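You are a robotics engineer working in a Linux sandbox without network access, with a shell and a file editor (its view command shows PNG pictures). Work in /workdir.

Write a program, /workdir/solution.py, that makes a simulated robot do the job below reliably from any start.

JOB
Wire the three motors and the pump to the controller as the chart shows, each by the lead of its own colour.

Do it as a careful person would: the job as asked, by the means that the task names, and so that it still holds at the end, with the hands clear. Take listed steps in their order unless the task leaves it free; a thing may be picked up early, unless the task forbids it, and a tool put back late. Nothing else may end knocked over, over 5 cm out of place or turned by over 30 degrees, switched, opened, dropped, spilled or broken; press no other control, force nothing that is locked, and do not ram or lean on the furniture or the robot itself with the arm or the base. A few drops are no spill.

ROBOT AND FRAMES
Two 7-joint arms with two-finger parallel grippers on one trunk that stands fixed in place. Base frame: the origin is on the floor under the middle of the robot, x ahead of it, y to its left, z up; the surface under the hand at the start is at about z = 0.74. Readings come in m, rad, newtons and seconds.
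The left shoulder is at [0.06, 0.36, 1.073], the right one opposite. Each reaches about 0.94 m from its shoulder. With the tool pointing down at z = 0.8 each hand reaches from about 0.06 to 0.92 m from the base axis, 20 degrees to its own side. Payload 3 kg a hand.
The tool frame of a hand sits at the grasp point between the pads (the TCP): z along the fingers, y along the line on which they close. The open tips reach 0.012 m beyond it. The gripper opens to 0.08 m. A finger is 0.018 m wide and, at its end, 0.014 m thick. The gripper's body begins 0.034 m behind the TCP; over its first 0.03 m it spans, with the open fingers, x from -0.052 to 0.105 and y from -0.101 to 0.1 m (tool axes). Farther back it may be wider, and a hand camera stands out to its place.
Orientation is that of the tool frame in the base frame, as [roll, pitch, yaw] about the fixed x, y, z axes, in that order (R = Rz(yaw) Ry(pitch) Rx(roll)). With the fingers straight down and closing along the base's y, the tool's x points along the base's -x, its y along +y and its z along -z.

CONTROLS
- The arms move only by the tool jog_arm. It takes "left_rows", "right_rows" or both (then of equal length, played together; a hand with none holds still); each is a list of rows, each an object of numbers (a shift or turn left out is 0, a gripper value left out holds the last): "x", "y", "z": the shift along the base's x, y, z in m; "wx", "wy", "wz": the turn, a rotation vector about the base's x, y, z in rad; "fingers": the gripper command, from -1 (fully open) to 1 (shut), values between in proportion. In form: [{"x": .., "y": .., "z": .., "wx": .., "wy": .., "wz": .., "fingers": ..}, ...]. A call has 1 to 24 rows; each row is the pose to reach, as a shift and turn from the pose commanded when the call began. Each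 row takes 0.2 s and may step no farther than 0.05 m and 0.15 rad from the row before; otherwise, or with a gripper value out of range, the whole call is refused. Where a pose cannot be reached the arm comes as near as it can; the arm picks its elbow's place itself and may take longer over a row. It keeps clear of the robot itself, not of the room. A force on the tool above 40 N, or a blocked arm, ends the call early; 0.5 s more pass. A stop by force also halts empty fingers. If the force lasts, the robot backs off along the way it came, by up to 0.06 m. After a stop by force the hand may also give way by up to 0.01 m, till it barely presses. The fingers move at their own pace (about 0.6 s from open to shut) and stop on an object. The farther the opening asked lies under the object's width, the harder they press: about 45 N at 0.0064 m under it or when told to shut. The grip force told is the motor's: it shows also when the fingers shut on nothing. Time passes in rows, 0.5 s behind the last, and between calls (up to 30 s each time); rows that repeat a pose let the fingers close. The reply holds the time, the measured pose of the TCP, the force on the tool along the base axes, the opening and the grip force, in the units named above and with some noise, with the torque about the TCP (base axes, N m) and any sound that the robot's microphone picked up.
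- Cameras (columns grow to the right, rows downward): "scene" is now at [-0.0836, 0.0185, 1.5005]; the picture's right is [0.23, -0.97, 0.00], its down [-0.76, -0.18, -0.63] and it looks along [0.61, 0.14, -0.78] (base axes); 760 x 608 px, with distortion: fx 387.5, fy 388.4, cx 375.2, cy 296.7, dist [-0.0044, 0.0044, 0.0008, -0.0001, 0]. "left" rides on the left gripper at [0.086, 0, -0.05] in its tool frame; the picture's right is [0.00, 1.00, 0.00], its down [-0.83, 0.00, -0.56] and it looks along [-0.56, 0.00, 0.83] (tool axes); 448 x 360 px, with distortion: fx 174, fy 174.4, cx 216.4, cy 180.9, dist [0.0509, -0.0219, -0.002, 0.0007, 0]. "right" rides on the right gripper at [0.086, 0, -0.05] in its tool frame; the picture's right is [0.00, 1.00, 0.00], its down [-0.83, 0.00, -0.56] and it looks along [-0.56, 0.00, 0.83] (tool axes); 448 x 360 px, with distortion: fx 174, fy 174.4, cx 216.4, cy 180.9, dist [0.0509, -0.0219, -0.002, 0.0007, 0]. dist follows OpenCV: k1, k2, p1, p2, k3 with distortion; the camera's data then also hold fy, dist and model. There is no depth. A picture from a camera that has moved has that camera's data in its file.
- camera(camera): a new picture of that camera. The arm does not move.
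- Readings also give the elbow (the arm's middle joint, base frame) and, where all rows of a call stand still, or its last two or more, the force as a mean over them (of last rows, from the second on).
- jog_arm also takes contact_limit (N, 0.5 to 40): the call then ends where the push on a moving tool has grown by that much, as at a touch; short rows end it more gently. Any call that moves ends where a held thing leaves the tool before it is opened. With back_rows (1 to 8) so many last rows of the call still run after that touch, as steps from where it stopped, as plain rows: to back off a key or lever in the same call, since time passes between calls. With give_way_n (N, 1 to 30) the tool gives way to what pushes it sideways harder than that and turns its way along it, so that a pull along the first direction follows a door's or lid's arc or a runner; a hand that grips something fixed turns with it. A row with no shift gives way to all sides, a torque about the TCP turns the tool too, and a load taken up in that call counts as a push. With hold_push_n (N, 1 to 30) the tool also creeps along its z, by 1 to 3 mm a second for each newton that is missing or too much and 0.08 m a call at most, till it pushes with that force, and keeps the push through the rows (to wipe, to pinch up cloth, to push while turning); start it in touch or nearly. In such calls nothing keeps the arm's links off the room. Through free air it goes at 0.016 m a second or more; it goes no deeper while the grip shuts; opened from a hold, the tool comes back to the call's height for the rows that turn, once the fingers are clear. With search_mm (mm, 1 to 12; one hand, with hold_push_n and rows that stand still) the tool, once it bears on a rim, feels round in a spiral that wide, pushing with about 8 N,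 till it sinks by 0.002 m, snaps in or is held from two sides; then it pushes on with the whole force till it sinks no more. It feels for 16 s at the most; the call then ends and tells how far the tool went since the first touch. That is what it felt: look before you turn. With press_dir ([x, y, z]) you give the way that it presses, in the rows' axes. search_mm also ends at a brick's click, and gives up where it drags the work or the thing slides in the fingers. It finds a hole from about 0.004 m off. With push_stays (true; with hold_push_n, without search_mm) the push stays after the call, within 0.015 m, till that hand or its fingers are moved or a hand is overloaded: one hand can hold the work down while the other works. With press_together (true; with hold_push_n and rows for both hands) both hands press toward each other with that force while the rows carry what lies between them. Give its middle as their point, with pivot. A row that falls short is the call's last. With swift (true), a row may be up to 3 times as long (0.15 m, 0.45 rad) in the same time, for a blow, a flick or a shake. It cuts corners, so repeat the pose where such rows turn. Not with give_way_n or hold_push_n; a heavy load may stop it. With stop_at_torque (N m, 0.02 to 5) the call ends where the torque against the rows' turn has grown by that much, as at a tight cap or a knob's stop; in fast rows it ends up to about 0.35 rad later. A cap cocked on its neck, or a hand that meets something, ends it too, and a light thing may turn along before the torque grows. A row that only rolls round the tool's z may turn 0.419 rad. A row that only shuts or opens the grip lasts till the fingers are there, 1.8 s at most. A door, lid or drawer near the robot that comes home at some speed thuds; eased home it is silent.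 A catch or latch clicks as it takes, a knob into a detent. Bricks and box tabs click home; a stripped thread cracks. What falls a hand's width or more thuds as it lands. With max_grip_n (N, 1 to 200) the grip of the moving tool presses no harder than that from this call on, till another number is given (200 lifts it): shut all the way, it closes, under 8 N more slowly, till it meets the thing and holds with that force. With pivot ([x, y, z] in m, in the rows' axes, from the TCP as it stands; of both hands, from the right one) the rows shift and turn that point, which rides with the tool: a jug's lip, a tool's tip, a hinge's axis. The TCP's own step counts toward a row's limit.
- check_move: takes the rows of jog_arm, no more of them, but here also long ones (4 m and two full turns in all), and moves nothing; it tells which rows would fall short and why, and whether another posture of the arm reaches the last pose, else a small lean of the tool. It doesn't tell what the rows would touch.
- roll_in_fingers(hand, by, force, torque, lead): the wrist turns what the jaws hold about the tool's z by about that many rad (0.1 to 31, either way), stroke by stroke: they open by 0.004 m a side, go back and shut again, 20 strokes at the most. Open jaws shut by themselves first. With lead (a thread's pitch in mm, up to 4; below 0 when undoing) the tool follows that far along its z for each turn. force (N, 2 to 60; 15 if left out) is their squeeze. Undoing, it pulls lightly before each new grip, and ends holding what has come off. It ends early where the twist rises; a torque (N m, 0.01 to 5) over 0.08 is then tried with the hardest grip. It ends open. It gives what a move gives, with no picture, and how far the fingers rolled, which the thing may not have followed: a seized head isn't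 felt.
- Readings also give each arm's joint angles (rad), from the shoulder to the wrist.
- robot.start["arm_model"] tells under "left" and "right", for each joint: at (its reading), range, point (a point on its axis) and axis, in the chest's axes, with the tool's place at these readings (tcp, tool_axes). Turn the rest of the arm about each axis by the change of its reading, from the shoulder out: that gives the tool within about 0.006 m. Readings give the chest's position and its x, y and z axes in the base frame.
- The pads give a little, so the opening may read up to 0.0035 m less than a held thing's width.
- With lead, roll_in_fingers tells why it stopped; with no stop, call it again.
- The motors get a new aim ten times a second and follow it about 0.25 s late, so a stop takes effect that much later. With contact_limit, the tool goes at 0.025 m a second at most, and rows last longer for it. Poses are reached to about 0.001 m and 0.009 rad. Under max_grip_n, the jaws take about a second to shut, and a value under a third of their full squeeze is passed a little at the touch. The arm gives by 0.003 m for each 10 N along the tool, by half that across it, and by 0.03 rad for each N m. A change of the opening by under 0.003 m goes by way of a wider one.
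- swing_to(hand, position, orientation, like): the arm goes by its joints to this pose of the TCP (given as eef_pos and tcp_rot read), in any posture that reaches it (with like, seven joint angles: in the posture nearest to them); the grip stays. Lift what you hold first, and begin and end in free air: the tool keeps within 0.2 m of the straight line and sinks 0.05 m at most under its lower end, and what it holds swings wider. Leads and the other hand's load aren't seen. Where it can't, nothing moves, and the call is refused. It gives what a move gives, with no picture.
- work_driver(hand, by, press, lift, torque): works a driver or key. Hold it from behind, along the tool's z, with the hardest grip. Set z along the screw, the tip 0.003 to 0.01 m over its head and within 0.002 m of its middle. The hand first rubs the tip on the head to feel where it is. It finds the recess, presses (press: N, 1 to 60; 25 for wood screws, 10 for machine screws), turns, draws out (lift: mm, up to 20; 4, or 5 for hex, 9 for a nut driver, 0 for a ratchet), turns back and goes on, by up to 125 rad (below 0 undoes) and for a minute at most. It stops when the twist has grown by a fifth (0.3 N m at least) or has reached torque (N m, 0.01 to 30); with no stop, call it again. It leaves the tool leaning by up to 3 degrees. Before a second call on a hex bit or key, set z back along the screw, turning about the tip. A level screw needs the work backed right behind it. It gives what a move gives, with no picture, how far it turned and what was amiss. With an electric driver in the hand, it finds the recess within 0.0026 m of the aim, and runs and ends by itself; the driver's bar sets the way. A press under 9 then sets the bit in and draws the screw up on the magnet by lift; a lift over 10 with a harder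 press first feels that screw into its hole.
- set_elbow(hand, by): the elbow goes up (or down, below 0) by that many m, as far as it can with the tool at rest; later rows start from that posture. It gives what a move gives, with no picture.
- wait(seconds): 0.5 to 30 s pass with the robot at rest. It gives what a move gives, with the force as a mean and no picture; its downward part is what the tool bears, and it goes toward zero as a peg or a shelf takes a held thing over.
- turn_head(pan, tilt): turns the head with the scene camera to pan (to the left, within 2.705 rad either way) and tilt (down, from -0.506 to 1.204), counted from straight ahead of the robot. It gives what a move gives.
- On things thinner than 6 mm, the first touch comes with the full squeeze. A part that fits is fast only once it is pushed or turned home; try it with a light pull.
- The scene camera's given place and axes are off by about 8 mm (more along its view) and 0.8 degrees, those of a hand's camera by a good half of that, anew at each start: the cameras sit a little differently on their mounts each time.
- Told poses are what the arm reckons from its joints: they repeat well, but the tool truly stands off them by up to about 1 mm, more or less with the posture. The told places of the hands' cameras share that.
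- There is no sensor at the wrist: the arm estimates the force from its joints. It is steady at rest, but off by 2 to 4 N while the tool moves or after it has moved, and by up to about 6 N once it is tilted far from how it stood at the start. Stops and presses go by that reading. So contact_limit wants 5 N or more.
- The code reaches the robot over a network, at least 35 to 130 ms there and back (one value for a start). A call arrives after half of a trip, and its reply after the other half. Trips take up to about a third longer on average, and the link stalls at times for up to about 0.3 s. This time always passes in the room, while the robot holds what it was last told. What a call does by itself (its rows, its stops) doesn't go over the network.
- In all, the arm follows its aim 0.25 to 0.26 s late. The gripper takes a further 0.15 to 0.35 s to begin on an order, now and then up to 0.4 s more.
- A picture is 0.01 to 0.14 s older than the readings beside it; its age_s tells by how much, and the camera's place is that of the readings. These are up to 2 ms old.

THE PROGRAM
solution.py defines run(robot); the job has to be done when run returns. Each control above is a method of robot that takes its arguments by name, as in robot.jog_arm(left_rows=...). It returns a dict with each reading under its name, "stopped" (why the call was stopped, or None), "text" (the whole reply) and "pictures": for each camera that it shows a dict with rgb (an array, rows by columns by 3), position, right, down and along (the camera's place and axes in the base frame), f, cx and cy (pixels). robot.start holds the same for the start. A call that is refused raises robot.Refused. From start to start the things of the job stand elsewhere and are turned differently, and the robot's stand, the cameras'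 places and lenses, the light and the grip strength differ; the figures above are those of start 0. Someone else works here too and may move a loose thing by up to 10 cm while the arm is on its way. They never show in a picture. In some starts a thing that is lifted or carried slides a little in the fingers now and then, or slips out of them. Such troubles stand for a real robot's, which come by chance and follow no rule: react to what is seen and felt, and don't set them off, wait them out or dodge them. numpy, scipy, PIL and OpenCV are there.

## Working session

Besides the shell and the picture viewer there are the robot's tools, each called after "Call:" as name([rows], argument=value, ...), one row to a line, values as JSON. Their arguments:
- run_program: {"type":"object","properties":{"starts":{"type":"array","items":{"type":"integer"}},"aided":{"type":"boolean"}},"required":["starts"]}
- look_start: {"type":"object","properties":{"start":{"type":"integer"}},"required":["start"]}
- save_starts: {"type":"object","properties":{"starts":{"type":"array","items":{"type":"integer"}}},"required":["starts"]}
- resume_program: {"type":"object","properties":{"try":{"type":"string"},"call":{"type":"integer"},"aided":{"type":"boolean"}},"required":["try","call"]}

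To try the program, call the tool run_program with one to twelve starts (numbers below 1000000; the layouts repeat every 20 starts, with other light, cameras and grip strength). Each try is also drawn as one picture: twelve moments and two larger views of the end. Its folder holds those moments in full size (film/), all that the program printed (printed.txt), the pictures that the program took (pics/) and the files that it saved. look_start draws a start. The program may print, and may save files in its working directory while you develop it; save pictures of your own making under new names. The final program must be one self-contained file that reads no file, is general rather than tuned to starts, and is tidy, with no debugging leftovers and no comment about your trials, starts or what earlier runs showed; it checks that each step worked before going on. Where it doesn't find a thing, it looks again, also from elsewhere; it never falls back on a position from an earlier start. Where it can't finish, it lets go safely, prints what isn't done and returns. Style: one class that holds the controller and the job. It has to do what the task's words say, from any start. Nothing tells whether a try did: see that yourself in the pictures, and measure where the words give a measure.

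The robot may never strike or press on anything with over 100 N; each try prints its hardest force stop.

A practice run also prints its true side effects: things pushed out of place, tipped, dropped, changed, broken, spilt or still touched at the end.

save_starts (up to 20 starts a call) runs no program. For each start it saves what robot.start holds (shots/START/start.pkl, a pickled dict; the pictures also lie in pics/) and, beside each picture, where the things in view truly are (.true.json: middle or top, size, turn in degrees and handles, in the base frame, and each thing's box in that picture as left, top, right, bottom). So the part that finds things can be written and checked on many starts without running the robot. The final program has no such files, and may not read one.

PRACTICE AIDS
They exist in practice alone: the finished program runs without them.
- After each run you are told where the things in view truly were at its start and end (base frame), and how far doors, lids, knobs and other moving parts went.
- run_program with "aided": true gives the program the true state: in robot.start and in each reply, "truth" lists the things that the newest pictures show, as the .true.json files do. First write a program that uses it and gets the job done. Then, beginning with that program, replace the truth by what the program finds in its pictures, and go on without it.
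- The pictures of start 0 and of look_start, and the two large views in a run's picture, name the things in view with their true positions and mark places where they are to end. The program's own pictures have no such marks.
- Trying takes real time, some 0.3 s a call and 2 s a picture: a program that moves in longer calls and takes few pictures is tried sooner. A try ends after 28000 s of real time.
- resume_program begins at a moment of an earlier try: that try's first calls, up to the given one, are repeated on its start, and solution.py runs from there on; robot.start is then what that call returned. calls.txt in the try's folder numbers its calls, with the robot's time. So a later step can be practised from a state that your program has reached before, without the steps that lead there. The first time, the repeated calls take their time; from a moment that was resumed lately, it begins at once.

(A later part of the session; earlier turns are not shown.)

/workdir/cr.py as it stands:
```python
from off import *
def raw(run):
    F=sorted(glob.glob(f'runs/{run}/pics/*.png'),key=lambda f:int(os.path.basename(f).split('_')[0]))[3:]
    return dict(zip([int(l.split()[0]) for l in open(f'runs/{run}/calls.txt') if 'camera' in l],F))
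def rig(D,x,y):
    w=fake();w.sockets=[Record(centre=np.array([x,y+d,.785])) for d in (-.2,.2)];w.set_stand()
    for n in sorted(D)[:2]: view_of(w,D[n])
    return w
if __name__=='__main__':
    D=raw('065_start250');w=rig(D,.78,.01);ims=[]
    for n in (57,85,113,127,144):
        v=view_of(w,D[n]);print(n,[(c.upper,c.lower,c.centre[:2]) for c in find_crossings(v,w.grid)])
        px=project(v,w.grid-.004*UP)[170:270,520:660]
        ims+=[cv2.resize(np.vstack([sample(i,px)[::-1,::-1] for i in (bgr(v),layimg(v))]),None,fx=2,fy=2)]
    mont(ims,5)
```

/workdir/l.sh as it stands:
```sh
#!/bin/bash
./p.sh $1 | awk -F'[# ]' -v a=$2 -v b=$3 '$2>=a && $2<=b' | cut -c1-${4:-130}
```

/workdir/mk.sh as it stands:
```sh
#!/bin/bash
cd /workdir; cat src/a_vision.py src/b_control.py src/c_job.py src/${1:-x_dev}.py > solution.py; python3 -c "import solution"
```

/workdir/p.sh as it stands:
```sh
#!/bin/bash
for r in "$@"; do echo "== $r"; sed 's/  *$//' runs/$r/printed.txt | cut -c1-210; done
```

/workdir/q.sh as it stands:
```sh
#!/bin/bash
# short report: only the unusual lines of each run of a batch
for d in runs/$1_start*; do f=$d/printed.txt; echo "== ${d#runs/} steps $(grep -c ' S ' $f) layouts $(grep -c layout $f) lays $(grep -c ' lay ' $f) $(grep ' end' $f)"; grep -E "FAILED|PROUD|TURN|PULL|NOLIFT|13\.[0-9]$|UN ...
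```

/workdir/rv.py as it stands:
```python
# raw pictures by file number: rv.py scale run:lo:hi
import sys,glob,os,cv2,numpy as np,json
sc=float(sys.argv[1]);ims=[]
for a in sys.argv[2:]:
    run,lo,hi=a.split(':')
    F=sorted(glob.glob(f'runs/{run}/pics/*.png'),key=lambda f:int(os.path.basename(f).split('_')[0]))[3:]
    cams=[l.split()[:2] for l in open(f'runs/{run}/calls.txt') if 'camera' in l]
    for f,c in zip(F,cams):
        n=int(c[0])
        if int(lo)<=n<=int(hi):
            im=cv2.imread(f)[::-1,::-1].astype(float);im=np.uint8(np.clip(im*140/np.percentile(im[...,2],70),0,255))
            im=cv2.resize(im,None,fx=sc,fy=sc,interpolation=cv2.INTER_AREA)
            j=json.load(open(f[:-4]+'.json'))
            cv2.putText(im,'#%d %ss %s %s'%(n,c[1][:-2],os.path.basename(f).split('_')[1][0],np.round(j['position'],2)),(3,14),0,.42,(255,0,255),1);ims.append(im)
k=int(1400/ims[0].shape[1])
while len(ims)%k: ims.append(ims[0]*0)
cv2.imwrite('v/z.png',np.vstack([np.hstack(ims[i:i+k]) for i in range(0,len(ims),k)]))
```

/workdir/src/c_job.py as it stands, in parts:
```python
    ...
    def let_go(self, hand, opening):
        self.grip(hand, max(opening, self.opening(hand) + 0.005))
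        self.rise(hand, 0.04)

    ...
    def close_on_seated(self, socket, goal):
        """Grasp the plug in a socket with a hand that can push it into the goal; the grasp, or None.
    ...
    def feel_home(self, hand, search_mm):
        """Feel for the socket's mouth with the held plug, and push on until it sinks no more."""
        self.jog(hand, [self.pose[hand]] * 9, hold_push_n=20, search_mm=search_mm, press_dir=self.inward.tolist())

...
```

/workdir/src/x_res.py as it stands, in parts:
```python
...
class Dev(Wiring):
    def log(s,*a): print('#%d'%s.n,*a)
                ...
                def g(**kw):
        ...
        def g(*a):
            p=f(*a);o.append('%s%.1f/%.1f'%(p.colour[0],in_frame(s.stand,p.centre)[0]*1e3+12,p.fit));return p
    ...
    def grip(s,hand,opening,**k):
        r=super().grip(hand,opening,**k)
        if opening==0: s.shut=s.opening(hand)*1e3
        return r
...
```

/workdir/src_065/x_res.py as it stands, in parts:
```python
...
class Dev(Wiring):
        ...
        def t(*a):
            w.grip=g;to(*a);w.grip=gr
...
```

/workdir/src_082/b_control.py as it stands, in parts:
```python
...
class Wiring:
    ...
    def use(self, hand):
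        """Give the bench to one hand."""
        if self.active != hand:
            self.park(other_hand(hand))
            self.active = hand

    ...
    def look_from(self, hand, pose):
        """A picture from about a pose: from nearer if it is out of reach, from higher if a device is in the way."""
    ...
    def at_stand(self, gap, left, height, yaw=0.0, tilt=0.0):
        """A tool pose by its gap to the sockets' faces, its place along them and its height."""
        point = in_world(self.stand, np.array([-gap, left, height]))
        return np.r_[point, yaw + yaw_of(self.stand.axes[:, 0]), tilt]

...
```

```bash
cd /workdir && cut -c1-220 runs/083_start588/printed.txt
```

```text
#5 {'name': 'green plug', 'centre': [0.618, -0.18, 0.785], 'yaw': -91.0, 'tilt': 90, 'foot_top_z': [0.778, 0.792]}
#5 {'name': 'yellow plug', 'centre': [0.618, -0.07, 0.785], 'yaw': -90.0, 'tilt': 90, 'foot_top_z': [0.778, 0.792]}
#5 {'name': 'blue plug', 'centre': [0.618, 0.056, 0.785], 'yaw': -90.0, 'tilt': 89, 'foot_top_z': [0.778, 0.793]}
#5 {'name': 'green plug', 'centre': [0.616, 0.092, 0.783], 'yaw': -90.0, 'tilt': 96, 'foot_top_z': [0.774, 0.792]}
#5 {'name': 'red plug', 'centre': [0.618, 0.128, 0.785], 'yaw': 90.0, 'tilt': 90, 'foot_top_z': [0.778, 0.792]}
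#5 {'name': 'yellow plug', 'centre': [0.617, 0.165, 0.785], 'yaw': -92.0, 'tilt': 89, 'foot_top_z': [0.778, 0.793]}
#5 {'name': 'blue plug', 'centre': [0.618, 0.29, 0.785], 'yaw': -90.0, 'tilt': 90, 'foot_top_z': [0.778, 0.792]}
#5 {'name': 'red plug', 'centre': [0.618, 0.4, 0.785], 'yaw': -90.0, 'tilt': 89, 'foot_top_z': [0.778, 0.793]}
#8  grasp g L t0 ti0.18 op23 c0.0 e-22 (14,-18) 17.3
#9    ~ None ['heard: pop'] (19,-18,53)
#10 [-0.6, 0.2, 1.9]
#11    ~ it sank and bears again, or is held from two sides; the comm ['heard: snap'] (12,-18,54)
#20 {'name': 'green plug', 'centre': [0.618, -0.18, 0.785], 'yaw': -91.0, 'tilt': 90, 'foot_top_z': [0.778, 0.792]}
#20 {'name': 'yellow plug', 'centre': [0.618, -0.07, 0.785], 'yaw': -90.0, 'tilt': 90, 'foot_top_z': [0.778, 0.792]}
#20 {'name': 'blue plug', 'centre': [0.618, 0.056, 0.785], 'yaw': -90.0, 'tilt': 89, 'foot_top_z': [0.778, 0.793]}
#20 {'name': 'green plug', 'centre': [0.617, 0.092, 0.784], 'yaw': -90.0, 'tilt': 95, 'foot_top_z': [0.775, 0.792]}
#20 {'name': 'red plug', 'centre': [0.618, 0.129, 0.785], 'yaw': 89.0, 'tilt': 90, 'foot_top_z': [0.778, 0.792]}
#20 {'name': 'yellow plug', 'centre': [0.617, 0.165, 0.785], 'yaw': -92.0, 'tilt': 89, 'foot_top_z': [0.778, 0.793]}
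#20 {'name': 'blue plug', 'centre': [0.618, 0.29, 0.785], 'yaw': -90.0, 'tilt': 90, 'foot_top_z': [0.778, 0.792]}
#20 {'name': 'red plug', 'centre': [0.618, 0.4, 0.785], 'yaw': -90.0, 'tilt': 89, 'foot_top_z': [0.778, 0.793]}
#20 end
```

```bash
cd /workdir && (cat hdr.txt; cat <<'E'
def show():
    w.look_from(w.active,w.at_stand(.05,0,.13,tilt=-.1))
    w.log([(t['centre'],t['yaw'],t['tilt']) for t in sorted((t for t in w.truth if 'plug' in t['name']),key=lambda t:t['centre'][1])][2:6])
for h,I in (('right',(0,4,3,2,5)),('left',(4,3,2,5,7))):
  for i in I:
    w.use(h);k=w.sockets[i];g=w.close_on_seated(k,k)
    if g:
        w.feel_home(g.hand,2);w.let_go(g.hand,g.grip.opening)
  show()
E
) | python3 res.py 082_start588 11111111 right
```

```text
(no output)
```

Call:
resume_program(try="082_start588", call=363, aided=true)

```text
start 588: the program ran to its end; ended at 1017 s after 117 calls; force stops 0; side effects: none; picture: runs/084_start588/film.png
truly, at the start (base frame, m): red lead middle [0.493, 0.288, 0.743]; red plug middle [0.406, 0.175, 0.747], turned 151.0 degrees; red plug middle [0.445, 0.153, 0.747], turned 151.0 degrees; blue lead middle [0.528, -0.069, 0.742]; blue plug middle [0.557, 0.071, 0.747], turned -20.0 degrees; blue plug middle [0.598, 0.055, 0.747], turned -21.0 degrees; yellow lead middle [0.562, 0.362, 0.743]; yellow plug middle [0.557, 0.22, 0.747], turned -177.0 degrees; yellow plug middle [0.6, 0.223, 0.747], turned -173.0 degrees; green lead middle [0.436, -0.159, 0.742]; green plug middle [0.432, -0.016, 0.747], turned -7.0 degrees; green plug middle [0.476, -0.021, 0.747], turned -7.0 degrees
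truly, at the end (base frame, m): red lead middle [0.57, 0.267, 0.758]; red plug middle [0.618, 0.128, 0.785], turned 90.0 degrees; red plug middle [0.618, 0.4, 0.786], turned -90.0 degrees; blue lead middle [0.49, 0.171, 0.759]; blue plug middle [0.618, 0.29, 0.785], turned -90.0 degrees; blue plug middle [0.618, 0.056, 0.785], turned -90.0 degrees; yellow lead middle [0.491, 0.05, 0.757]; yellow plug middle [0.618, -0.07, 0.785], turned -90.0 degrees; yellow plug middle [0.618, 0.164, 0.785], turned -90.0 degrees; green lead middle [0.498, -0.046, 0.758]; green plug middle [0.618, 0.092, 0.785], turned -91.0 degrees; green plug middle [0.618, -0.18, 0.785], turned -90.0 degrees; wiring chart middle [0.938, 0.227, 0.873], turned -109.0 degrees
#5  grasp g R t0 ti0.18 c0.0 e-22 (18,-290) 17.0
#6    ~ it sank and bears again, or is held from two sides; the comm  (18,-292,54)
#13  grasp r R t0 ti0.18 op23 c0.0 e-22 (18,18) 17.0
#14    ~ it sank and bears again, or is held from two sides; the comm  (19,16,53)
#22    ~ touch  (34,-19,53)
#26  grasp g R t0 ti0.18 op23 c0.0 e-22 (18,-18) FAILED -1.0
#30  grasp g L t0 ti0.18 op23 c0.0 e-22 (14,-18) 17.3
#42    ~ touch  (34,-55,53)
#44  grasp b R t0 ti0.18 op23 c0.0 e-22 (18,-54) FAILED -1.0
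#48  grasp b L t0 ti0.18 op23 c0.0 e-22 (14,-54) 17.3
#60  grasp y R t0 ti0.18 op23 c0.0 e-22 (19,54) 17.0
#68 [([0.618, 0.056, 0.785], -91.0, 89), ([0.617, 0.093, 0.785], -92.0, 89), ([0.618, 0.128, 0.785], 91.0, 89), ([0.618, 0.164, 0.785], -90.0, 91)]
#75  grasp r L t0 ti0.18 op23 c0.0 e-22 (14,18) 17.3
#84  grasp g L t0 ti0.18 op23 c0.0 e-22 (14,-18) 17.3
#94  grasp b L t0 ti0.18 op23 c0.0 e-22 (14,-54) 17.3
#102  grasp y L t0 ti0.18 op23 c0.0 e-22 (14,54) 17.3
#110  grasp r L t0 ti0.18 c0.0 e-22 (19,290) 17.3
#111    ~ it sank and bears again, or is held from two sides; the comm  (19,290,53)
#117 [([0.618, 0.056, 0.785], -90.0, 89), ([0.618, 0.092, 0.785], -91.0, 90), ([0.618, 0.128, 0.785], 90.0, 90), ([0.618, 0.164, 0.785], -90.0, 90)]
#117 end
```

```bash
cd /workdir && cut -c1-220 runs/084_start588/printed.txt; cat mkdata.py | head -30
```

```text
#5  grasp g R t0 ti0.18 c0.0 e-22 (18,-290) 17.0
#6    ~ it sank and bears again, or is held from two sides; the comm  (18,-292,54)
#13  grasp r R t0 ti0.18 op23 c0.0 e-22 (18,18) 17.0
#14    ~ it sank and bears again, or is held from two sides; the comm  (19,16,53)
#22    ~ touch  (34,-19,53)
#26  grasp g R t0 ti0.18 op23 c0.0 e-22 (18,-18) FAILED -1.0
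#30  grasp g L t0 ti0.18 op23 c0.0 e-22 (14,-18) 17.3
#42    ~ touch  (34,-55,53)
#44  grasp b R t0 ti0.18 op23 c0.0 e-22 (18,-54) FAILED -1.0
#48  grasp b L t0 ti0.18 op23 c0.0 e-22 (14,-54) 17.3
#60  grasp y R t0 ti0.18 op23 c0.0 e-22 (19,54) 17.0
#68 [([0.618, 0.056, 0.785], -91.0, 89), ([0.617, 0.093, 0.785], -92.0, 89), ([0.618, 0.128, 0.785], 91.0, 89), ([0.618, 0.164, 0.785], -90.0, 91)]
#75  grasp r L t0 ti0.18 op23 c0.0 e-22 (14,18) 17.3
#84  grasp g L t0 ti0.18 op23 c0.0 e-22 (14,-18) 17.3
#94  grasp b L t0 ti0.18 op23 c0.0 e-22 (14,-54) 17.3
#102  grasp y L t0 ti0.18 op23 c0.0 e-22 (14,54) 17.3
#110  grasp r L t0 ti0.18 c0.0 e-22 (19,290) 17.3
#111    ~ it sank and bears again, or is held from two sides; the comm  (19,290,53)
#117 [([0.618, 0.056, 0.785], -90.0, 89), ([0.618, 0.092, 0.785], -91.0, 90), ([0.618, 0.128, 0.785], 90.0, 90), ([0.618, 0.164, 0.785], -90.0, 90)]
#117 end

from cr import *
for run in sys.argv[1:]:
    D=raw(run);N=sorted(D);w=fake();cam={h:Record(**vars(w.camera[h])) for h in SIDE}
    k=0
    while not w.sockets: k+=2;w.sockets=w.socket_row(sum((frame_blobs(view_of(w,D[n])) for n in N[:k]),[]))
    w.set_stand();N=N[k-2:]
    for h,ns in (('right',N[2:8]),('left',N[8:14])):
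        vs=[view_of(w,D[n]) for n in ns];o=w.sockets[::SIDE[h]]
        m,c,s=adjust(vs,carried(ORIGIN,cam[h],vs[-1]),o);w.mount[h]=m
        for k,x in zip(o[2:],c[2:]): k.places[h]=x
    for k in w.sockets: k.centre=np.mean(list(k.places.values()),0)
    w.set_stand();print(run,w.stand.centre,s)
    pickle.dump(dict(marks=[],mount=w.mount,camera=cam,balance=w.balance,stand=w.stand,sockets=w.sockets),open(f'runs/{run}/data.pkl','wb'))
```

```bash
cd /workdir && ./mk.sh x_dev && cp -r src src_085
```

```text
(no output)
```

Call:
run_program(starts=[595,615,635,655,675,608,628,619,639,610,600,611])

```text
start 595: the program ran to its end; ended at 942 s after 508 calls; force stops 0; side effects: none; picture: runs/085_start595/film.png
truly, at the start (base frame, m): red lead middle [0.5, 0.264, 0.743]; red plug middle [0.472, 0.129, 0.747], turned -173.0 degrees; red plug middle [0.519, 0.118, 0.747], turned 178.0 degrees; blue lead middle [0.566, -0.084, 0.742]; blue plug middle [0.596, 0.057, 0.747], turned -15.0 degrees; blue plug middle [0.635, 0.038, 0.747], turned -18.0 degrees; yellow lead middle [0.466, 0.324, 0.744]; yellow plug middle [0.537, 0.205, 0.749], turned -139.0 degrees; yellow plug middle [0.574, 0.223, 0.747], turned -144.0 degrees; green lead middle [0.501, -0.153, 0.743]; green plug middle [0.491, -0.01, 0.747], turned 1.0 degrees; green plug middle [0.513, -0.013, 0.747], turned 2.0 degrees; wiring chart middle [0.947, 0.058, 0.873], turned -100.0 degrees
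truly, at the end (base frame, m): red lead middle [0.548, 0.272, 0.756]; red plug middle [0.668, 0.128, 0.785], turned -91.0 degrees; blue lead middle [0.54, 0.175, 0.759]; blue plug middle [0.668, 0.29, 0.785], turned -90.0 degrees; blue plug middle [0.667, 0.055, 0.785], turned -88.0 degrees; yellow lead middle [0.541, 0.051, 0.755]; yellow plug middle [0.667, -0.069, 0.786], turned -91.0 degrees; yellow plug middle [0.667, 0.164, 0.784], turned -90.0 degrees; green lead middle [0.547, -0.045, 0.757]; green plug middle [0.668, 0.092, 0.784], turned -90.0 degrees; green plug middle [0.668, -0.18, 0.785], turned -90.0 degrees

start 615: the program ran to its end; ended at 2913 s after 1895 calls; force stops 0; side effects: ts green lead a on the floor; ts green lead b on the floor; picture: runs/085_start615/film.png
truly, at the start (base frame, m): red lead middle [0.5, 0.264, 0.743]; red plug middle [0.472, 0.129, 0.747], turned -173.0 degrees; red plug middle [0.519, 0.118, 0.747], turned 178.0 degrees; blue lead middle [0.566, -0.084, 0.742]; blue plug middle [0.596, 0.057, 0.747], turned -15.0 degrees; blue plug middle [0.635, 0.038, 0.747], turned -18.0 degrees; yellow lead middle [0.466, 0.324, 0.744]; yellow plug middle [0.537, 0.205, 0.749], turned -139.0 degrees; yellow plug middle [0.574, 0.223, 0.747], turned -144.0 degrees; green lead middle [0.501, -0.153, 0.743]; green plug middle [0.491, -0.01, 0.747], turned 1.0 degrees; green plug middle [0.513, -0.013, 0.747], turned 2.0 degrees
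truly, at the end (base frame, m): red lead middle [0.548, 0.266, 0.756]; red plug middle [0.668, 0.128, 0.786], turned -91.0 degrees; red plug middle [0.668, 0.4, 0.785], turned -90.0 degrees; blue lead middle [0.559, 0.169, 0.761]; blue plug middle [0.667, 0.056, 0.786], turned -89.0 degrees; blue plug middle [0.668, 0.29, 0.785], turned -90.0 degrees; yellow lead middle [0.544, 0.072, 0.757]; yellow plug middle [0.668, -0.07, 0.785], turned -91.0 degrees; yellow plug middle [0.666, 0.164, 0.783], turned -90.0 degrees; green lead middle [0.253, 0.129, 0.034]; green plug middle [0.386, 0.247, 0.007], turned 95.0 degrees

start 635: the program ran to its end; ended at 825 s after 447 calls; force stops 0; side effects: none; picture: runs/085_start635/film.png
truly, at the start (base frame, m): red lead middle [0.5, 0.264, 0.743]; red plug middle [0.472, 0.129, 0.747], turned -173.0 degrees; red plug middle [0.519, 0.118, 0.747], turned 178.0 degrees; blue lead middle [0.566, -0.084, 0.742]; blue plug middle [0.596, 0.057, 0.747], turned -15.0 degrees; blue plug middle [0.635, 0.038, 0.747], turned -18.0 degrees; yellow lead middle [0.466, 0.324, 0.744]; yellow plug middle [0.537, 0.205, 0.749], turned -139.0 degrees; yellow plug middle [0.574, 0.223, 0.747], turned -144.0 degrees; green lead middle [0.501, -0.153, 0.743]; green plug middle [0.491, -0.01, 0.747], turned 1.0 degrees; green plug middle [0.513, -0.013, 0.747], turned 2.0 degrees; wiring chart middle [0.947, 0.058, 0.873], turned -100.0 degrees
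truly, at the end (base frame, m): red lead middle [0.548, 0.273, 0.756]; red plug middle [0.668, 0.128, 0.785], turned -91.0 degrees; red plug middle [0.668, 0.4, 0.785], turned -90.0 degrees; blue lead middle [0.54, 0.176, 0.759]; blue plug middle [0.668, 0.29, 0.785], turned -90.0 degrees; blue plug middle [0.668, 0.056, 0.786], turned -90.0 degrees; yellow lead middle [0.54, 0.051, 0.756]; yellow plug middle [0.668, -0.07, 0.785], turned -91.0 degrees; yellow plug middle [0.667, 0.164, 0.784], turned -90.0 degrees; green lead middle [0.546, -0.043, 0.757]; green plug middle [0.668, 0.092, 0.784], turned -90.0 degrees; green plug middle [0.668, -0.18, 0.785], turned -91.0 degrees

start 655: the program ran to its end; ended at 2188 s after 1255 calls; force stops 4, the hardest at 46 N; side effects: none; picture: runs/085_start655/film.png
truly, at the start (base frame, m): red lead middle [0.5, 0.264, 0.743]; red plug middle [0.472, 0.129, 0.747], turned -173.0 degrees; red plug middle [0.519, 0.118, 0.747], turned 178.0 degrees; blue lead middle [0.566, -0.084, 0.742]; blue plug middle [0.596, 0.057, 0.747], turned -15.0 degrees; blue plug middle [0.635, 0.038, 0.747], turned -18.0 degrees; yellow lead middle [0.466, 0.324, 0.744]; yellow plug middle [0.537, 0.205, 0.749], turned -139.0 degrees; yellow plug middle [0.574, 0.223, 0.747], turned -144.0 degrees; green lead middle [0.501, -0.153, 0.743]; green plug middle [0.491, -0.01, 0.747], turned 1.0 degrees; green plug middle [0.513, -0.013, 0.747], turned 2.0 degrees
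truly, at the end (base frame, m): red lead middle [0.558, 0.282, 0.759]; red plug middle [0.668, 0.128, 0.784], turned 91.0 degrees; red plug middle [0.668, 0.4, 0.785], turned -89.0 degrees; blue lead middle [0.549, 0.136, 0.763]; blue plug middle [0.668, 0.29, 0.785], turned -90.0 degrees; blue plug middle [0.666, 0.055, 0.784], turned -86.0 degrees; yellow lead middle [0.554, 0.031, 0.763]; yellow plug middle [0.667, 0.163, 0.784], turned -87.0 degrees; yellow plug middle [0.668, -0.07, 0.785], turned -90.0 degrees; green lead middle [0.552, -0.017, 0.76]; green plug middle [0.667, 0.093, 0.785], turned -93.0 degrees; green plug middle [0.668, -0.18, 0.785], turned -91.0 degrees

start 675: the program ran to its end; ended at 1283 s after 670 calls; force stops 0; side effects: none; picture: runs/085_start675/film.png
truly, at the start (base frame, m): red lead middle [0.5, 0.264, 0.743]; red plug middle [0.472, 0.129, 0.747], turned -173.0 degrees; red plug middle [0.519, 0.118, 0.747], turned 178.0 degrees; blue lead middle [0.566, -0.084, 0.742]; blue plug middle [0.596, 0.057, 0.747], turned -15.0 degrees; blue plug middle [0.635, 0.038, 0.747], turned -18.0 degrees; yellow lead middle [0.466, 0.324, 0.744]; yellow plug middle [0.537, 0.205, 0.749], turned -139.0 degrees; yellow plug middle [0.574, 0.223, 0.747], turned -144.0 degrees; green lead middle [0.501, -0.153, 0.743]; green plug middle [0.491, -0.01, 0.747], turned 1.0 degrees; green plug middle [0.513, -0.013, 0.747], turned 2.0 degrees
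truly, at the end (base frame, m): red lead middle [0.608, 0.257, 0.755]; red plug middle [0.668, 0.4, 0.785], turned -90.0 degrees; red plug middle [0.668, 0.128, 0.785], turned -91.0 degrees; blue lead middle [0.541, 0.176, 0.757]; blue plug middle [0.668, 0.29, 0.785], turned -90.0 degrees; blue plug middle [0.667, 0.056, 0.786], turned -90.0 degrees; yellow lead middle [0.54, 0.048, 0.756]; yellow plug middle [0.668, -0.07, 0.785], turned -90.0 degrees; yellow plug middle [0.668, 0.164, 0.785], turned -89.0 degrees; green lead middle [0.547, -0.043, 0.758]; green plug middle [0.668, 0.092, 0.785], turned -90.0 degrees; green plug middle [0.668, -0.18, 0.785], turned -91.0 degrees

start 608: the program ran to its end; ended at 693 s after 379 calls; force stops 0; side effects: none; picture: runs/085_start608/film.png
truly, at the start (base frame, m): red lead middle [0.493, 0.288, 0.743]; red plug middle [0.406, 0.175, 0.747], turned 151.0 degrees; red plug middle [0.445, 0.153, 0.747], turned 151.0 degrees; blue lead middle [0.528, -0.069, 0.742]; blue plug middle [0.557, 0.071, 0.747], turned -20.0 degrees; blue plug middle [0.598, 0.055, 0.747], turned -21.0 degrees; yellow lead middle [0.562, 0.362, 0.743]; yellow plug middle [0.557, 0.22, 0.747], turned -177.0 degrees; yellow plug middle [0.6, 0.223, 0.747], turned -173.0 degrees; green lead middle [0.436, -0.159, 0.742]; green plug middle [0.432, -0.016, 0.747], turned -7.0 degrees; green plug middle [0.476, -0.021, 0.747], turned -7.0 degrees
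truly, at the end (base frame, m): red lead middle [0.569, 0.265, 0.761]; red plug middle [0.618, 0.128, 0.785], turned 90.0 degrees; red plug middle [0.618, 0.4, 0.785], turned -90.0 degrees; blue lead middle [0.49, 0.175, 0.76]; blue plug middle [0.618, 0.29, 0.785], turned -90.0 degrees; blue plug middle [0.618, 0.056, 0.785], turned -90.0 degrees; yellow lead middle [0.491, 0.046, 0.761]; yellow plug middle [0.618, -0.07, 0.785], turned -90.0 degrees; yellow plug middle [0.618, 0.164, 0.785], turned 90.0 degrees; green lead middle [0.499, -0.047, 0.758]; green plug middle [0.617, 0.092, 0.786], turned -89.0 degrees; green plug middle [0.618, -0.18, 0.785], turned -91.0 degrees

start 628: the program ran to its end; ended at 671 s after 373 calls; force stops 0; side effects: none; picture: runs/085_start628/film.png
truly, at the start (base frame, m): red lead middle [0.493, 0.288, 0.743]; red plug middle [0.406, 0.175, 0.747], turned 151.0 degrees; red plug middle [0.445, 0.153, 0.747], turned 151.0 degrees; blue lead middle [0.528, -0.069, 0.742]; blue plug middle [0.557, 0.071, 0.747], turned -20.0 degrees; blue plug middle [0.598, 0.055, 0.747], turned -21.0 degrees; yellow lead middle [0.562, 0.362, 0.743]; yellow plug middle [0.557, 0.22, 0.747], turned -177.0 degrees; yellow plug middle [0.6, 0.223, 0.747], turned -173.0 degrees; green lead middle [0.436, -0.159, 0.742]; green plug middle [0.432, -0.016, 0.747], turned -7.0 degrees; green plug middle [0.476, -0.021, 0.747], turned -7.0 degrees
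truly, at the end (base frame, m): red lead middle [0.567, 0.263, 0.758]; red plug middle [0.618, 0.128, 0.785], turned 90.0 degrees; red plug middle [0.618, 0.4, 0.786], turned -90.0 degrees; blue lead middle [0.491, 0.176, 0.758]; blue plug middle [0.618, 0.29, 0.785], turned -90.0 degrees; blue plug middle [0.618, 0.056, 0.785], turned -90.0 degrees; yellow lead middle [0.491, 0.046, 0.756]; yellow plug middle [0.618, -0.07, 0.785], turned -90.0 degrees; yellow plug middle [0.618, 0.164, 0.785], turned -90.0 degrees; green lead middle [0.5, -0.046, 0.758]; green plug middle [0.617, 0.093, 0.785], turned -93.0 degrees; green plug middle [0.618, -0.18, 0.785], turned -91.0 degrees

start 619: the program ran to its end; ended at 648 s after 360 calls; force stops 0; side effects: none; picture: runs/085_start619/film.png
truly, at the start (base frame, m): red lead middle [0.522, 0.223, 0.742]; red plug middle [0.454, 0.097, 0.747], turned 160.0 degrees; red plug middle [0.496, 0.082, 0.747], turned 160.0 degrees; blue lead middle [0.624, -0.187, 0.742]; blue plug middle [0.57, -0.061, 0.747], turned 27.0 degrees; blue plug middle [0.609, -0.041, 0.747], turned 27.0 degrees; yellow lead middle [0.661, 0.158, 0.769]; yellow plug middle [0.586, 0.044, 0.747], turned 160.0 degrees; yellow plug middle [0.628, 0.029, 0.747], turned 160.0 degrees; green lead middle [0.415, -0.124, 0.742]; green plug middle [0.439, 0.017, 0.747], turned -19.0 degrees; green plug middle [0.481, 0.003, 0.747], turned -19.0 degrees
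truly, at the end (base frame, m): red lead middle [0.545, 0.162, 0.76]; red plug middle [0.667, 0.029, 0.785], turned -92.0 degrees; red plug middle [0.668, 0.3, 0.785], turned -90.0 degrees; blue lead middle [0.543, 0.084, 0.757]; blue plug middle [0.667, 0.19, 0.784], turned -90.0 degrees; blue plug middle [0.667, -0.045, 0.785], turned -88.0 degrees; yellow lead middle [0.55, -0.05, 0.757]; yellow plug middle [0.668, -0.17, 0.785], turned -90.0 degrees; yellow plug middle [0.668, 0.064, 0.785], turned 90.0 degrees; green lead middle [0.545, -0.144, 0.763]; green plug middle [0.668, -0.008, 0.786], turned -90.0 degrees; green plug middle [0.668, -0.28, 0.786], turned -91.0 degrees

start 639: the program ran to its end; ended at 757 s after 435 calls; force stops 0; side effects: none; picture: runs/085_start639/film.png
truly, at the start (base frame, m): red lead middle [0.522, 0.223, 0.742]; red plug middle [0.454, 0.097, 0.747], turned 160.0 degrees; red plug middle [0.496, 0.082, 0.747], turned 160.0 degrees; blue lead middle [0.624, -0.187, 0.742]; blue plug middle [0.57, -0.061, 0.747], turned 27.0 degrees; blue plug middle [0.609, -0.041, 0.747], turned 27.0 degrees; yellow lead middle [0.661, 0.158, 0.769]; yellow plug middle [0.586, 0.044, 0.747], turned 160.0 degrees; yellow plug middle [0.628, 0.029, 0.747], turned 160.0 degrees; green lead middle [0.415, -0.124, 0.742]; green plug middle [0.439, 0.017, 0.747], turned -19.0 degrees; green plug middle [0.481, 0.003, 0.747], turned -19.0 degrees
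truly, at the end (base frame, m): red lead middle [0.545, 0.163, 0.762]; red plug middle [0.667, 0.029, 0.785], turned -91.0 degrees; red plug middle [0.668, 0.3, 0.785], turned -90.0 degrees; blue lead middle [0.577, 0.086, 0.761]; blue plug middle [0.668, 0.19, 0.785], turned -90.0 degrees; blue plug middle [0.668, -0.045, 0.785], turned -89.0 degrees; yellow lead middle [0.553, -0.048, 0.756]; yellow plug middle [0.668, -0.17, 0.785], turned -90.0 degrees; yellow plug middle [0.667, 0.064, 0.786], turned 90.0 degrees; green lead middle [0.546, -0.144, 0.761]; green plug middle [0.668, -0.008, 0.785], turned -90.0 degrees; green plug middle [0.668, -0.28, 0.785], turned -90.0 degrees

start 610: the program ran to its end; ended at 843 s after 492 calls; force stops 0; side effects: none; picture: runs/085_start610/film.png
truly, at the start (base frame, m): red lead middle [0.64, 0.197, 0.743]; red plug middle [0.555, 0.077, 0.747], turned 151.0 degrees; red plug middle [0.597, 0.065, 0.747], turned 155.0 degrees; blue lead middle [0.741, -0.228, 0.742]; blue plug middle [0.684, -0.107, 0.747], turned 32.0 degrees; blue plug middle [0.721, -0.083, 0.747], turned 32.0 degrees; yellow lead middle [0.698, 0.137, 0.743]; yellow plug middle [0.662, 0.0, 0.747], turned 173.0 degrees; yellow plug middle [0.705, -0.007, 0.747], turned 173.0 degrees; green lead middle [0.601, -0.214, 0.742]; green plug middle [0.581, -0.073, 0.747], turned -1.0 degrees; green plug middle [0.625, -0.073, 0.747], turned -1.0 degrees
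truly, at the end (base frame, m): red lead middle [0.649, 0.15, 0.765]; red plug middle [0.768, 0.3, 0.785], turned 90.0 degrees; red plug middle [0.768, 0.028, 0.785], turned -90.0 degrees; blue lead middle [0.643, 0.087, 0.759]; blue plug middle [0.768, 0.19, 0.785], turned -90.0 degrees; blue plug middle [0.768, -0.044, 0.785], turned -90.0 degrees; yellow lead middle [0.642, -0.056, 0.756]; yellow plug middle [0.768, -0.17, 0.785], turned -90.0 degrees; yellow plug middle [0.768, 0.064, 0.785], turned -90.0 degrees; green lead middle [0.646, -0.142, 0.758]; green plug middle [0.768, -0.008, 0.785], turned -90.0 degrees; green plug middle [0.768, -0.28, 0.785], turned -91.0 degrees

start 600: the program ran to its end; ended at 689 s after 388 calls; force stops 0; side effects: none; picture: runs/085_start600/film.png
truly, at the start (base frame, m): red lead middle [0.493, 0.387, 0.743]; red plug middle [0.436, 0.263, 0.747], turned 170.0 degrees; red plug middle [0.464, 0.244, 0.748], turned 154.0 degrees; blue lead middle [0.591, -0.154, 0.742]; blue plug middle [0.543, -0.019, 0.747], turned 11.0 degrees; blue plug middle [0.587, -0.011, 0.747], turned 11.0 degrees; yellow lead middle [0.548, 0.271, 0.743]; yellow plug middle [0.61, 0.141, 0.747], turned -148.0 degrees; yellow plug middle [0.645, 0.168, 0.747], turned -145.0 degrees; green lead middle [0.41, 0.005, 0.741]; green plug middle [0.465, 0.137, 0.747], turned -32.0 degrees; green plug middle [0.503, 0.114, 0.747], turned -32.0 degrees
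truly, at the end (base frame, m): red lead middle [0.598, 0.253, 0.76]; red plug middle [0.668, 0.128, 0.786], turned -90.0 degrees; red plug middle [0.668, 0.4, 0.785], turned -89.0 degrees; blue lead middle [0.54, 0.175, 0.758]; blue plug middle [0.668, 0.29, 0.785], turned -90.0 degrees; blue plug middle [0.668, 0.056, 0.785], turned -90.0 degrees; yellow lead middle [0.541, 0.05, 0.755]; yellow plug middle [0.668, -0.07, 0.785], turned -90.0 degrees; yellow plug middle [0.668, 0.164, 0.785], turned -90.0 degrees; green lead middle [0.547, -0.041, 0.758]; green plug middle [0.667, 0.093, 0.785], turned -92.0 degrees; green plug middle [0.668, -0.18, 0.785], turned -91.0 degrees

start 611: the program ran to its end; ended at 674 s after 388 calls; force stops 0; side effects: none; picture: runs/085_start611/film.png
truly, at the start (base frame, m): red lead middle [0.368, 0.267, 0.742]; red plug middle [0.36, 0.124, 0.747], turned -174.0 degrees; red plug middle [0.404, 0.129, 0.747], turned -174.0 degrees; blue lead middle [0.419, -0.137, 0.742]; blue plug middle [0.457, 0.001, 0.747], turned -24.0 degrees; blue plug middle [0.497, -0.017, 0.747], turned -24.0 degrees; yellow lead middle [0.432, 0.352, 0.742]; yellow plug middle [0.474, 0.215, 0.747], turned -154.0 degrees; yellow plug middle [0.513, 0.234, 0.747], turned -154.0 degrees; green lead middle [0.471, -0.07, 0.747]; green plug middle [0.451, 0.069, 0.747], turned -4.0 degrees; green plug middle [0.495, 0.065, 0.747], turned -4.0 degrees; wiring chart middle [0.911, 0.096, 0.873], turned -94.0 degrees
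truly, at the end (base frame, m): red lead middle [0.446, 0.264, 0.758]; red plug middle [0.568, 0.128, 0.785], turned -90.0 degrees; red plug middle [0.568, 0.4, 0.785], turned -89.0 degrees; blue lead middle [0.44, 0.172, 0.761]; blue plug middle [0.568, 0.29, 0.785], turned -89.0 degrees; blue plug middle [0.568, 0.056, 0.786], turned -91.0 degrees; yellow lead middle [0.44, 0.048, 0.76]; yellow plug middle [0.568, -0.07, 0.785], turned -90.0 degrees; yellow plug middle [0.568, 0.165, 0.785], turned -92.0 degrees; green lead middle [0.458, -0.076, 0.775]; green plug middle [0.568, 0.091, 0.785], turned 92.0 degrees; green plug middle [0.568, -0.18, 0.785], turned -90.0 degrees
```

```bash
cd /workdir && ./q.sh 085 30 | grep -v SWING | cut -c1-150
```

```text
== 085_start595 steps 13 layouts 3 lays 4 #458    ~ None ['SHORT row 4 (row 4: joint 1 at its end (1 is at the shoulder); short by 0.01 m and 0.105 ra
#508 end
#283    ~ the held thing left the tool; the commanded pose is now the   (235,161,263)
#339    ~ touch  (75,-53,27)
#343  grasp b L t90 ti-0.55 fl10 op38 c4.5 e-10 (85,-52) FAILED -1.0
#456 G b-0.6/0.4 r-0.1/0.6 b-1.0/0.4 g-3.2/0.5 r-0.8/0.6 y-1.3/0.6 g-0.9/0.7 y-1.4/0.6 PROUD g
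#458    ~ None ['SHORT row 4 (row 4: joint 1 at its end (1 is at the shoulder); short by 0.01 m and 0.105 rad)'] (44,-44,107)
#462  grasp g R t0 ti0.18 op23 c0.0 e-22 (17,-18) FAILED -1.0
== 085_start600 steps 10 layouts 2 lays 2 #388 end
#270  grasp r L t0 ti0.18 c0.0 (266,127) 13.3
#290  TURN 17.3 f0.63[-4.3 0.1 3.1 2]
== 085_start608 steps 10 layouts 2 lays 2 #379 end
#220  grasp y R t0 ti0.05 fl5 c2.2 (175,-75) 13.3
#239  TURN 17.0 f0.77[-3.7 0.1 2.8 2]
== 085_start610 steps 13 layouts 3 lays 3 #492 end
#149    ~ touch  (117,-4,24)
#153  grasp y R t0 s0.30 ti0.30 op24 c3.8 (117,-5) FAILED -1.0
#230 S b(95,-117)126 b(57,-93)124 y(141,65)48 MISSING
#242    ~ the held thing left the tool; the commanded pose is now the   (145,61,70)
#319 S b(59,-93)120 b(95,-117)124 MISSING
#319  PULL red
#319  PULL False (150,-90)
#319  UNPLUG red
#325    ~ None ['heard: pop'] (32,291,53)
#388    ~ touch  (97,-116,23)
== 085_start611 steps 10 layouts 2 lays 2 #362    ~ None ['SHORT row 2 (row 2: joint 1 at its end (1 is at the shoulder); short by 0.01 m and 0.105 ra
#388 end
#228    ~ touch  (125,-113,17)
#362    ~ None ['SHORT row 2 (row 2: joint 1 at its end (1 is at the shoulder); short by 0.01 m and 0.105 rad)'] (49,1,109)
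#366  grasp y R t0 ti0.18 op23 c0.0 e-22 (17,53) FAILED -1.0
== 085_start615 steps 39 layouts 2 lays 5 #1012    ~ None ['SHORT row 8 (row 8: joint 1 at its end (1 is at the shoulder); short by 0.037 m and 0.0 ra
#1895 end
#292  PULL blue
#300  PULL True (182,-105)
#317   UNSOUND f0.33 SNAG[2.8 -0.8 -1.7 8] (54,-51,89)
#331    ~ None ['heard: pop'] (121,-28,41)
#337   UNSOUND f0.68 SNAG[1.5 0.3 -0.1 -1] (121,-28,70)
#342    ~ None ['heard: pop'] (321,469,270)
#376  grasp g R t0 ti0.18 c0.0 e-22 (17,-290) FAILED 0.0
#385  grasp g R t0 ti0.18 op23 c0.0 e-22 (17,-19) FAILED 0.0
#395  grasp g L t0 ti0.18 op23 c0.0 e-22 (16,-18) FAILED 0.0
#427  grasp g L t0 ti0.18 op23 c0.0 e-22 (16,-18) FAILED 0.0
#433  grasp g R t0 ti0.18 op23 c0.0 e-22 (17,-19) FAILED 0.0
#438  grasp g R t0 ti0.18 c0.0 e-22 (17,-290) FAILED 0.0
#460 S b(191,30)70 b(112,33)62/1.09 g(191,-12)-18 MISSING
#477  NOLIFT 3
#480    ~ None ['heard: thud, thud'] (33,179,54)
#515 S b(36,81)32 MISSING
#515  PULL green
#515  PULL False (150,-90)
#539 S b(36,81)32 MISSING
#539  PULL green
#539  PULL False (150,-90)
#564 S b(36,81)32 MISSING
#564  PULL green
#564  PULL False (150,-90)
#604  grasp g L t0 ti0.18 op23 c0.0 e-22 (16,-18) FAILED 0.0
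#612  grasp g R t0 ti0.18 op23 c0.0 e-22 (17,-19) FAILED 0.0
== 085_start619 steps 10 layouts 2 lays 2 #360 end
#134  grasp y R t0 ti0.18 op24 c0.9 (141,100) 13.4
#152  TURN 17.3 f0.72[-1.3 0.3 1.3 -0]
#232    ~ the held thing left the tool; the commanded pose is now the   (111,-73,78)
== 085_start628 steps 10 layouts 2 lays 2 #373 end
== 085_start635 steps 14 layouts 3 lays 4 #447 end
#193  AIM not seen r(166,4)-108/1.14
#204  PULL red
#208    ~ touch  (163,39,17)
#212  grasp r L t0 ti0.00 op24 c0.0 (164,40) FAILED -1.0
#212  PULL False (163,39)
#215  AIM not seen r(165,4)-112
#218  PULL red
#223  grasp r L t180 s0.70 ti-0.25 op34 c2.7 (134,95) FAILED 0.0
#223  PULL False (134,95)
#380   UNSOUND f0.77[-4.1 0.1 4.2 -0] (163,10,72)
#444    ~ it sank and bears again, or is held from two sides; the comm  (12,-18,55)
== 085_start639 steps 13 layouts 1 lays 4 #435 end
#125  grasp y R t0 ti0.18 c0.2 (139,97) 13.3
#146  TURN 17.5 f0.66[-0.2 -0.3 -3.0 -17]
#240    ~ the held thing left the tool; the commanded pose is now the   (112,-69,78)
#249  AIM no grasp b(115,-67)124
#277  NOLIFT 3
#302  PULL blue
#308  PULL True (182,-107)
== 085_start655 steps 35 layouts 5 lays 14 #1255 end
#176    ~ the force on the tool passed its limit at 40 N (the readings  (168,73,74)
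#177   UNSOUND f0.60 SNAG[-2.1 0.3 -0.1 -3] (168,73,74)
#195   UNSOUND f0.62 SNAG[1.8 0.3 -0.5 1] (199,75,73)
#218  grasp y L t0 ti0.05 fl5 c2.3 (132,79) FAILED 10.1
#245  PULL yellow
#250    ~ touch  (112,-186,18)
#254  grasp y L t0 s-0.70 ti-0.25 op34 c1.7 (112,-186) FAILED -1.0
#254  PULL False (112,-186)
#254  UNPLUG yellow
#255    ~ None ['heard: pop'] (318,471,270)
#265  grasp y R t0 ti0.18 c0.0 e-22 (17,-180) FAILED 0.0
#272  grasp y R t0 ti0.18 c0.0 e-22 (17,-180) FAILED 0.0
#281  AIM not seen y(39,-176)20/0.93
#307  grasp y R t0 ti0.18 c0.0 e-22 (17,-180) FAILED 0.0
#333 S b(82,-53)76 b(44,-72)72 r(148,50)-90 r(176,42)-114 y(221,221)-34 MISSING
#342    ~ touch  (214,234,31)
#346  grasp y L t0 ti0.18 c0.0 (213,235) FAILED -1.0
#375  grasp y R t0 ti0.18 c0.0 e-22 (17,-180) FAILED 0.0
#400 S b(83,-53)76 b(45,-72)72 r(175,42)-114 r(149,50)-90 y(213,247)14 MISSING
#413    ~ touch  (192,-24,433)
#417    ~ the force on the tool passed its limit at 46 N (the readings  (170,-52,125)
#418    ~ the force on the tool passed its limit at 44 N (the readings  (164,-56,116)
#447 S b(83,-53)76 b(45,-71)70 r(175,42)-114 r(149,50)-90 y(254,140)-90/1.12 MISSING
#455  grasp y R t180 ti-0.30 c1.2 (254,147) 13.2
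#459  NOLIFT 0
#460    ~ None ['heard: thud'] (82,-215,80)
== 085_start675 steps 18 layouts 3 lays 3 #576    ~ None ['SHORT row 5 (row 5: joint 1 at its end (1 is at the shoulder); short by 0.005 m and 0.0 rad
#670 end
#75    ~ touch  (169,-123,24)
#92    ~ touch  (158,-71,19)
#95  grasp g R t0 ti0.18 c0.0 (158,-71) FAILED -1.0
#159    ~ the held thing left the tool; the commanded pose is now the   (145,97,72)
#241  AIM not seen r(167,2)-120/1.09
#254  PULL red
#256    ~ touch  (109,85,20)
#260  grasp r L t0 s-0.35 ti-0.25 op29 c0.7 (109,85) FAILED -1.0
#260  PULL False (109,85)
#263  AIM not seen r(167,2)-120/1.09
#285  PULL red
#288    ~ touch  (156,46,18)
#292  grasp r L t0 ti0.00 op24 c0.0 (157,46) FAILED -1.0
#292  PULL False (156,46)
#295  AIM not seen r(167,1)-120/1.09
#304  PULL red
#308    ~ touch  (144,63,18)
#310  grasp r L t0 ti0.00 op24 c0.1 (144,64) FAILED -1.0
#310  PULL False (144,63)
#313  AIM not seen r(167,1)-122/1.05
#336  PULL red
#338    ~ touch  (132,81,19)
#342  grasp r L t0 ti0.25 op24 c2.1 (132,81) FAILED -1.0
#342  PULL False (132,81)
#350  AIM not seen r(165,1)-124/1.11
#360  PULL red
#370  PULL True (117,196)
```

```bash
cd /workdir && ./l.sh 085_start615 270 380 150 | cut -c1-150; ./l.sh 085_start655 140 270 150 | cut -c1-150; python3 rv.py 1 085_start615:300:360 085_start655:176:260
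```

```text
#281   push [-0.1 -0.7 0.7] f0.76[1.4 -0.1 -0.8 -0] q 2.4 0.8
#286    ~ SWING [-1.2 -0.5  0.6  2.7  0.3  0.9 -0.9] [-0.2 -0.5 -0.5  2.7 -0.3  0.9 -0.4]
#292 S b(44,-72)70 b(83,-53)70
#292  PULL blue
#296  grasp b L t0 s-0.70 ti0.25 op34 c0.9 (105,-125) 2.6
#300  PULL True (182,-105)
#305 S b(29,-79)52 b(112,-72)22
#315  grasp b L t0 ti0.30 fl5 c4.6 (120,-75) 17.2
#317   UNSOUND f0.33 SNAG[2.8 -0.8 -1.7 8] (54,-51,89)
#317  lay (129,-26)
#325 S b(118,-24)48 b(28,-79)52
#331    ~ None ['heard: pop'] (121,-28,41)
#333  grasp b L t0 ti0.18 c0.0 (121,-28) 17.4
#337   UNSOUND f0.68 SNAG[1.5 0.3 -0.1 -1] (121,-28,70)
#337  lay (191,18)
#342    ~ None ['heard: pop'] (321,469,270)
#361    ~ SWING [ 0.6 -1.2 -1.1  2.6 -1.   1.4  0.1] [-0.2 -0.5 -0.5  2.7 -0.3  0.9 -0.4]
#370 I g0.00 y1.20 . g0.00 r1.17 y1.14 . r1.20 latched 4
#376  grasp g R t0 ti0.18 c0.0 e-22 (17,-290) FAILED 0.0
#142  grasp y R t0 ti0.05 fl5 op28 c2.4 (143,98) 17.2
#145  layout (150,14)
#157   push [-1.2 0.3 1.3] f0.73[-2.9 -0.2 0.3 2] q -0.4 0.4
#167 S b(44,-72)66 b(83,-53)74 r(192,19)-124 r(162,6)-118 y(161,45)88
#175  grasp y L t0 ti0.05 fl5 c2.2 (164,47) 18.5
#176    ~ the force on the tool passed its limit at 40 N (the readings  (168,73,74)
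#177   UNSOUND f0.60 SNAG[-2.1 0.3 -0.1 -3] (168,73,74)
#177  lay (203,77)
#187 S b(45,-71)66 b(84,-52)74 r(167,34)-74 r(217,45)-106 y(198,78)90
#193  grasp y L t0 ti0.18 fl5 c4.3 (199,75) 17.2
#195   UNSOUND f0.62 SNAG[1.8 0.3 -0.5 1] (199,75,73)
#195  lay (136,78)
#206 S b(46,-71)70 b(84,-52)70 r(168,41)-108 r(144,46)-92 y(130,82)76
#218  grasp y L t0 ti0.05 fl5 c2.3 (132,79) FAILED 10.1
#245 S b(46,-72)64 b(83,-52)74 r(183,46)-124 r(150,49)-96 y(39,-176)20/0.93
#245  PULL yellow
#250    ~ touch  (112,-186,18)
#254  grasp y L t0 s-0.70 ti-0.25 op34 c1.7 (112,-186) FAILED -1.0
#254  PULL False (112,-186)
#254  UNPLUG yellow
#255    ~ None ['heard: pop'] (318,471,270)
#265  grasp y R t0 ti0.18 c0.0 e-22 (17,-180) FAILED 0.0
```

View /workdir/v/z.png

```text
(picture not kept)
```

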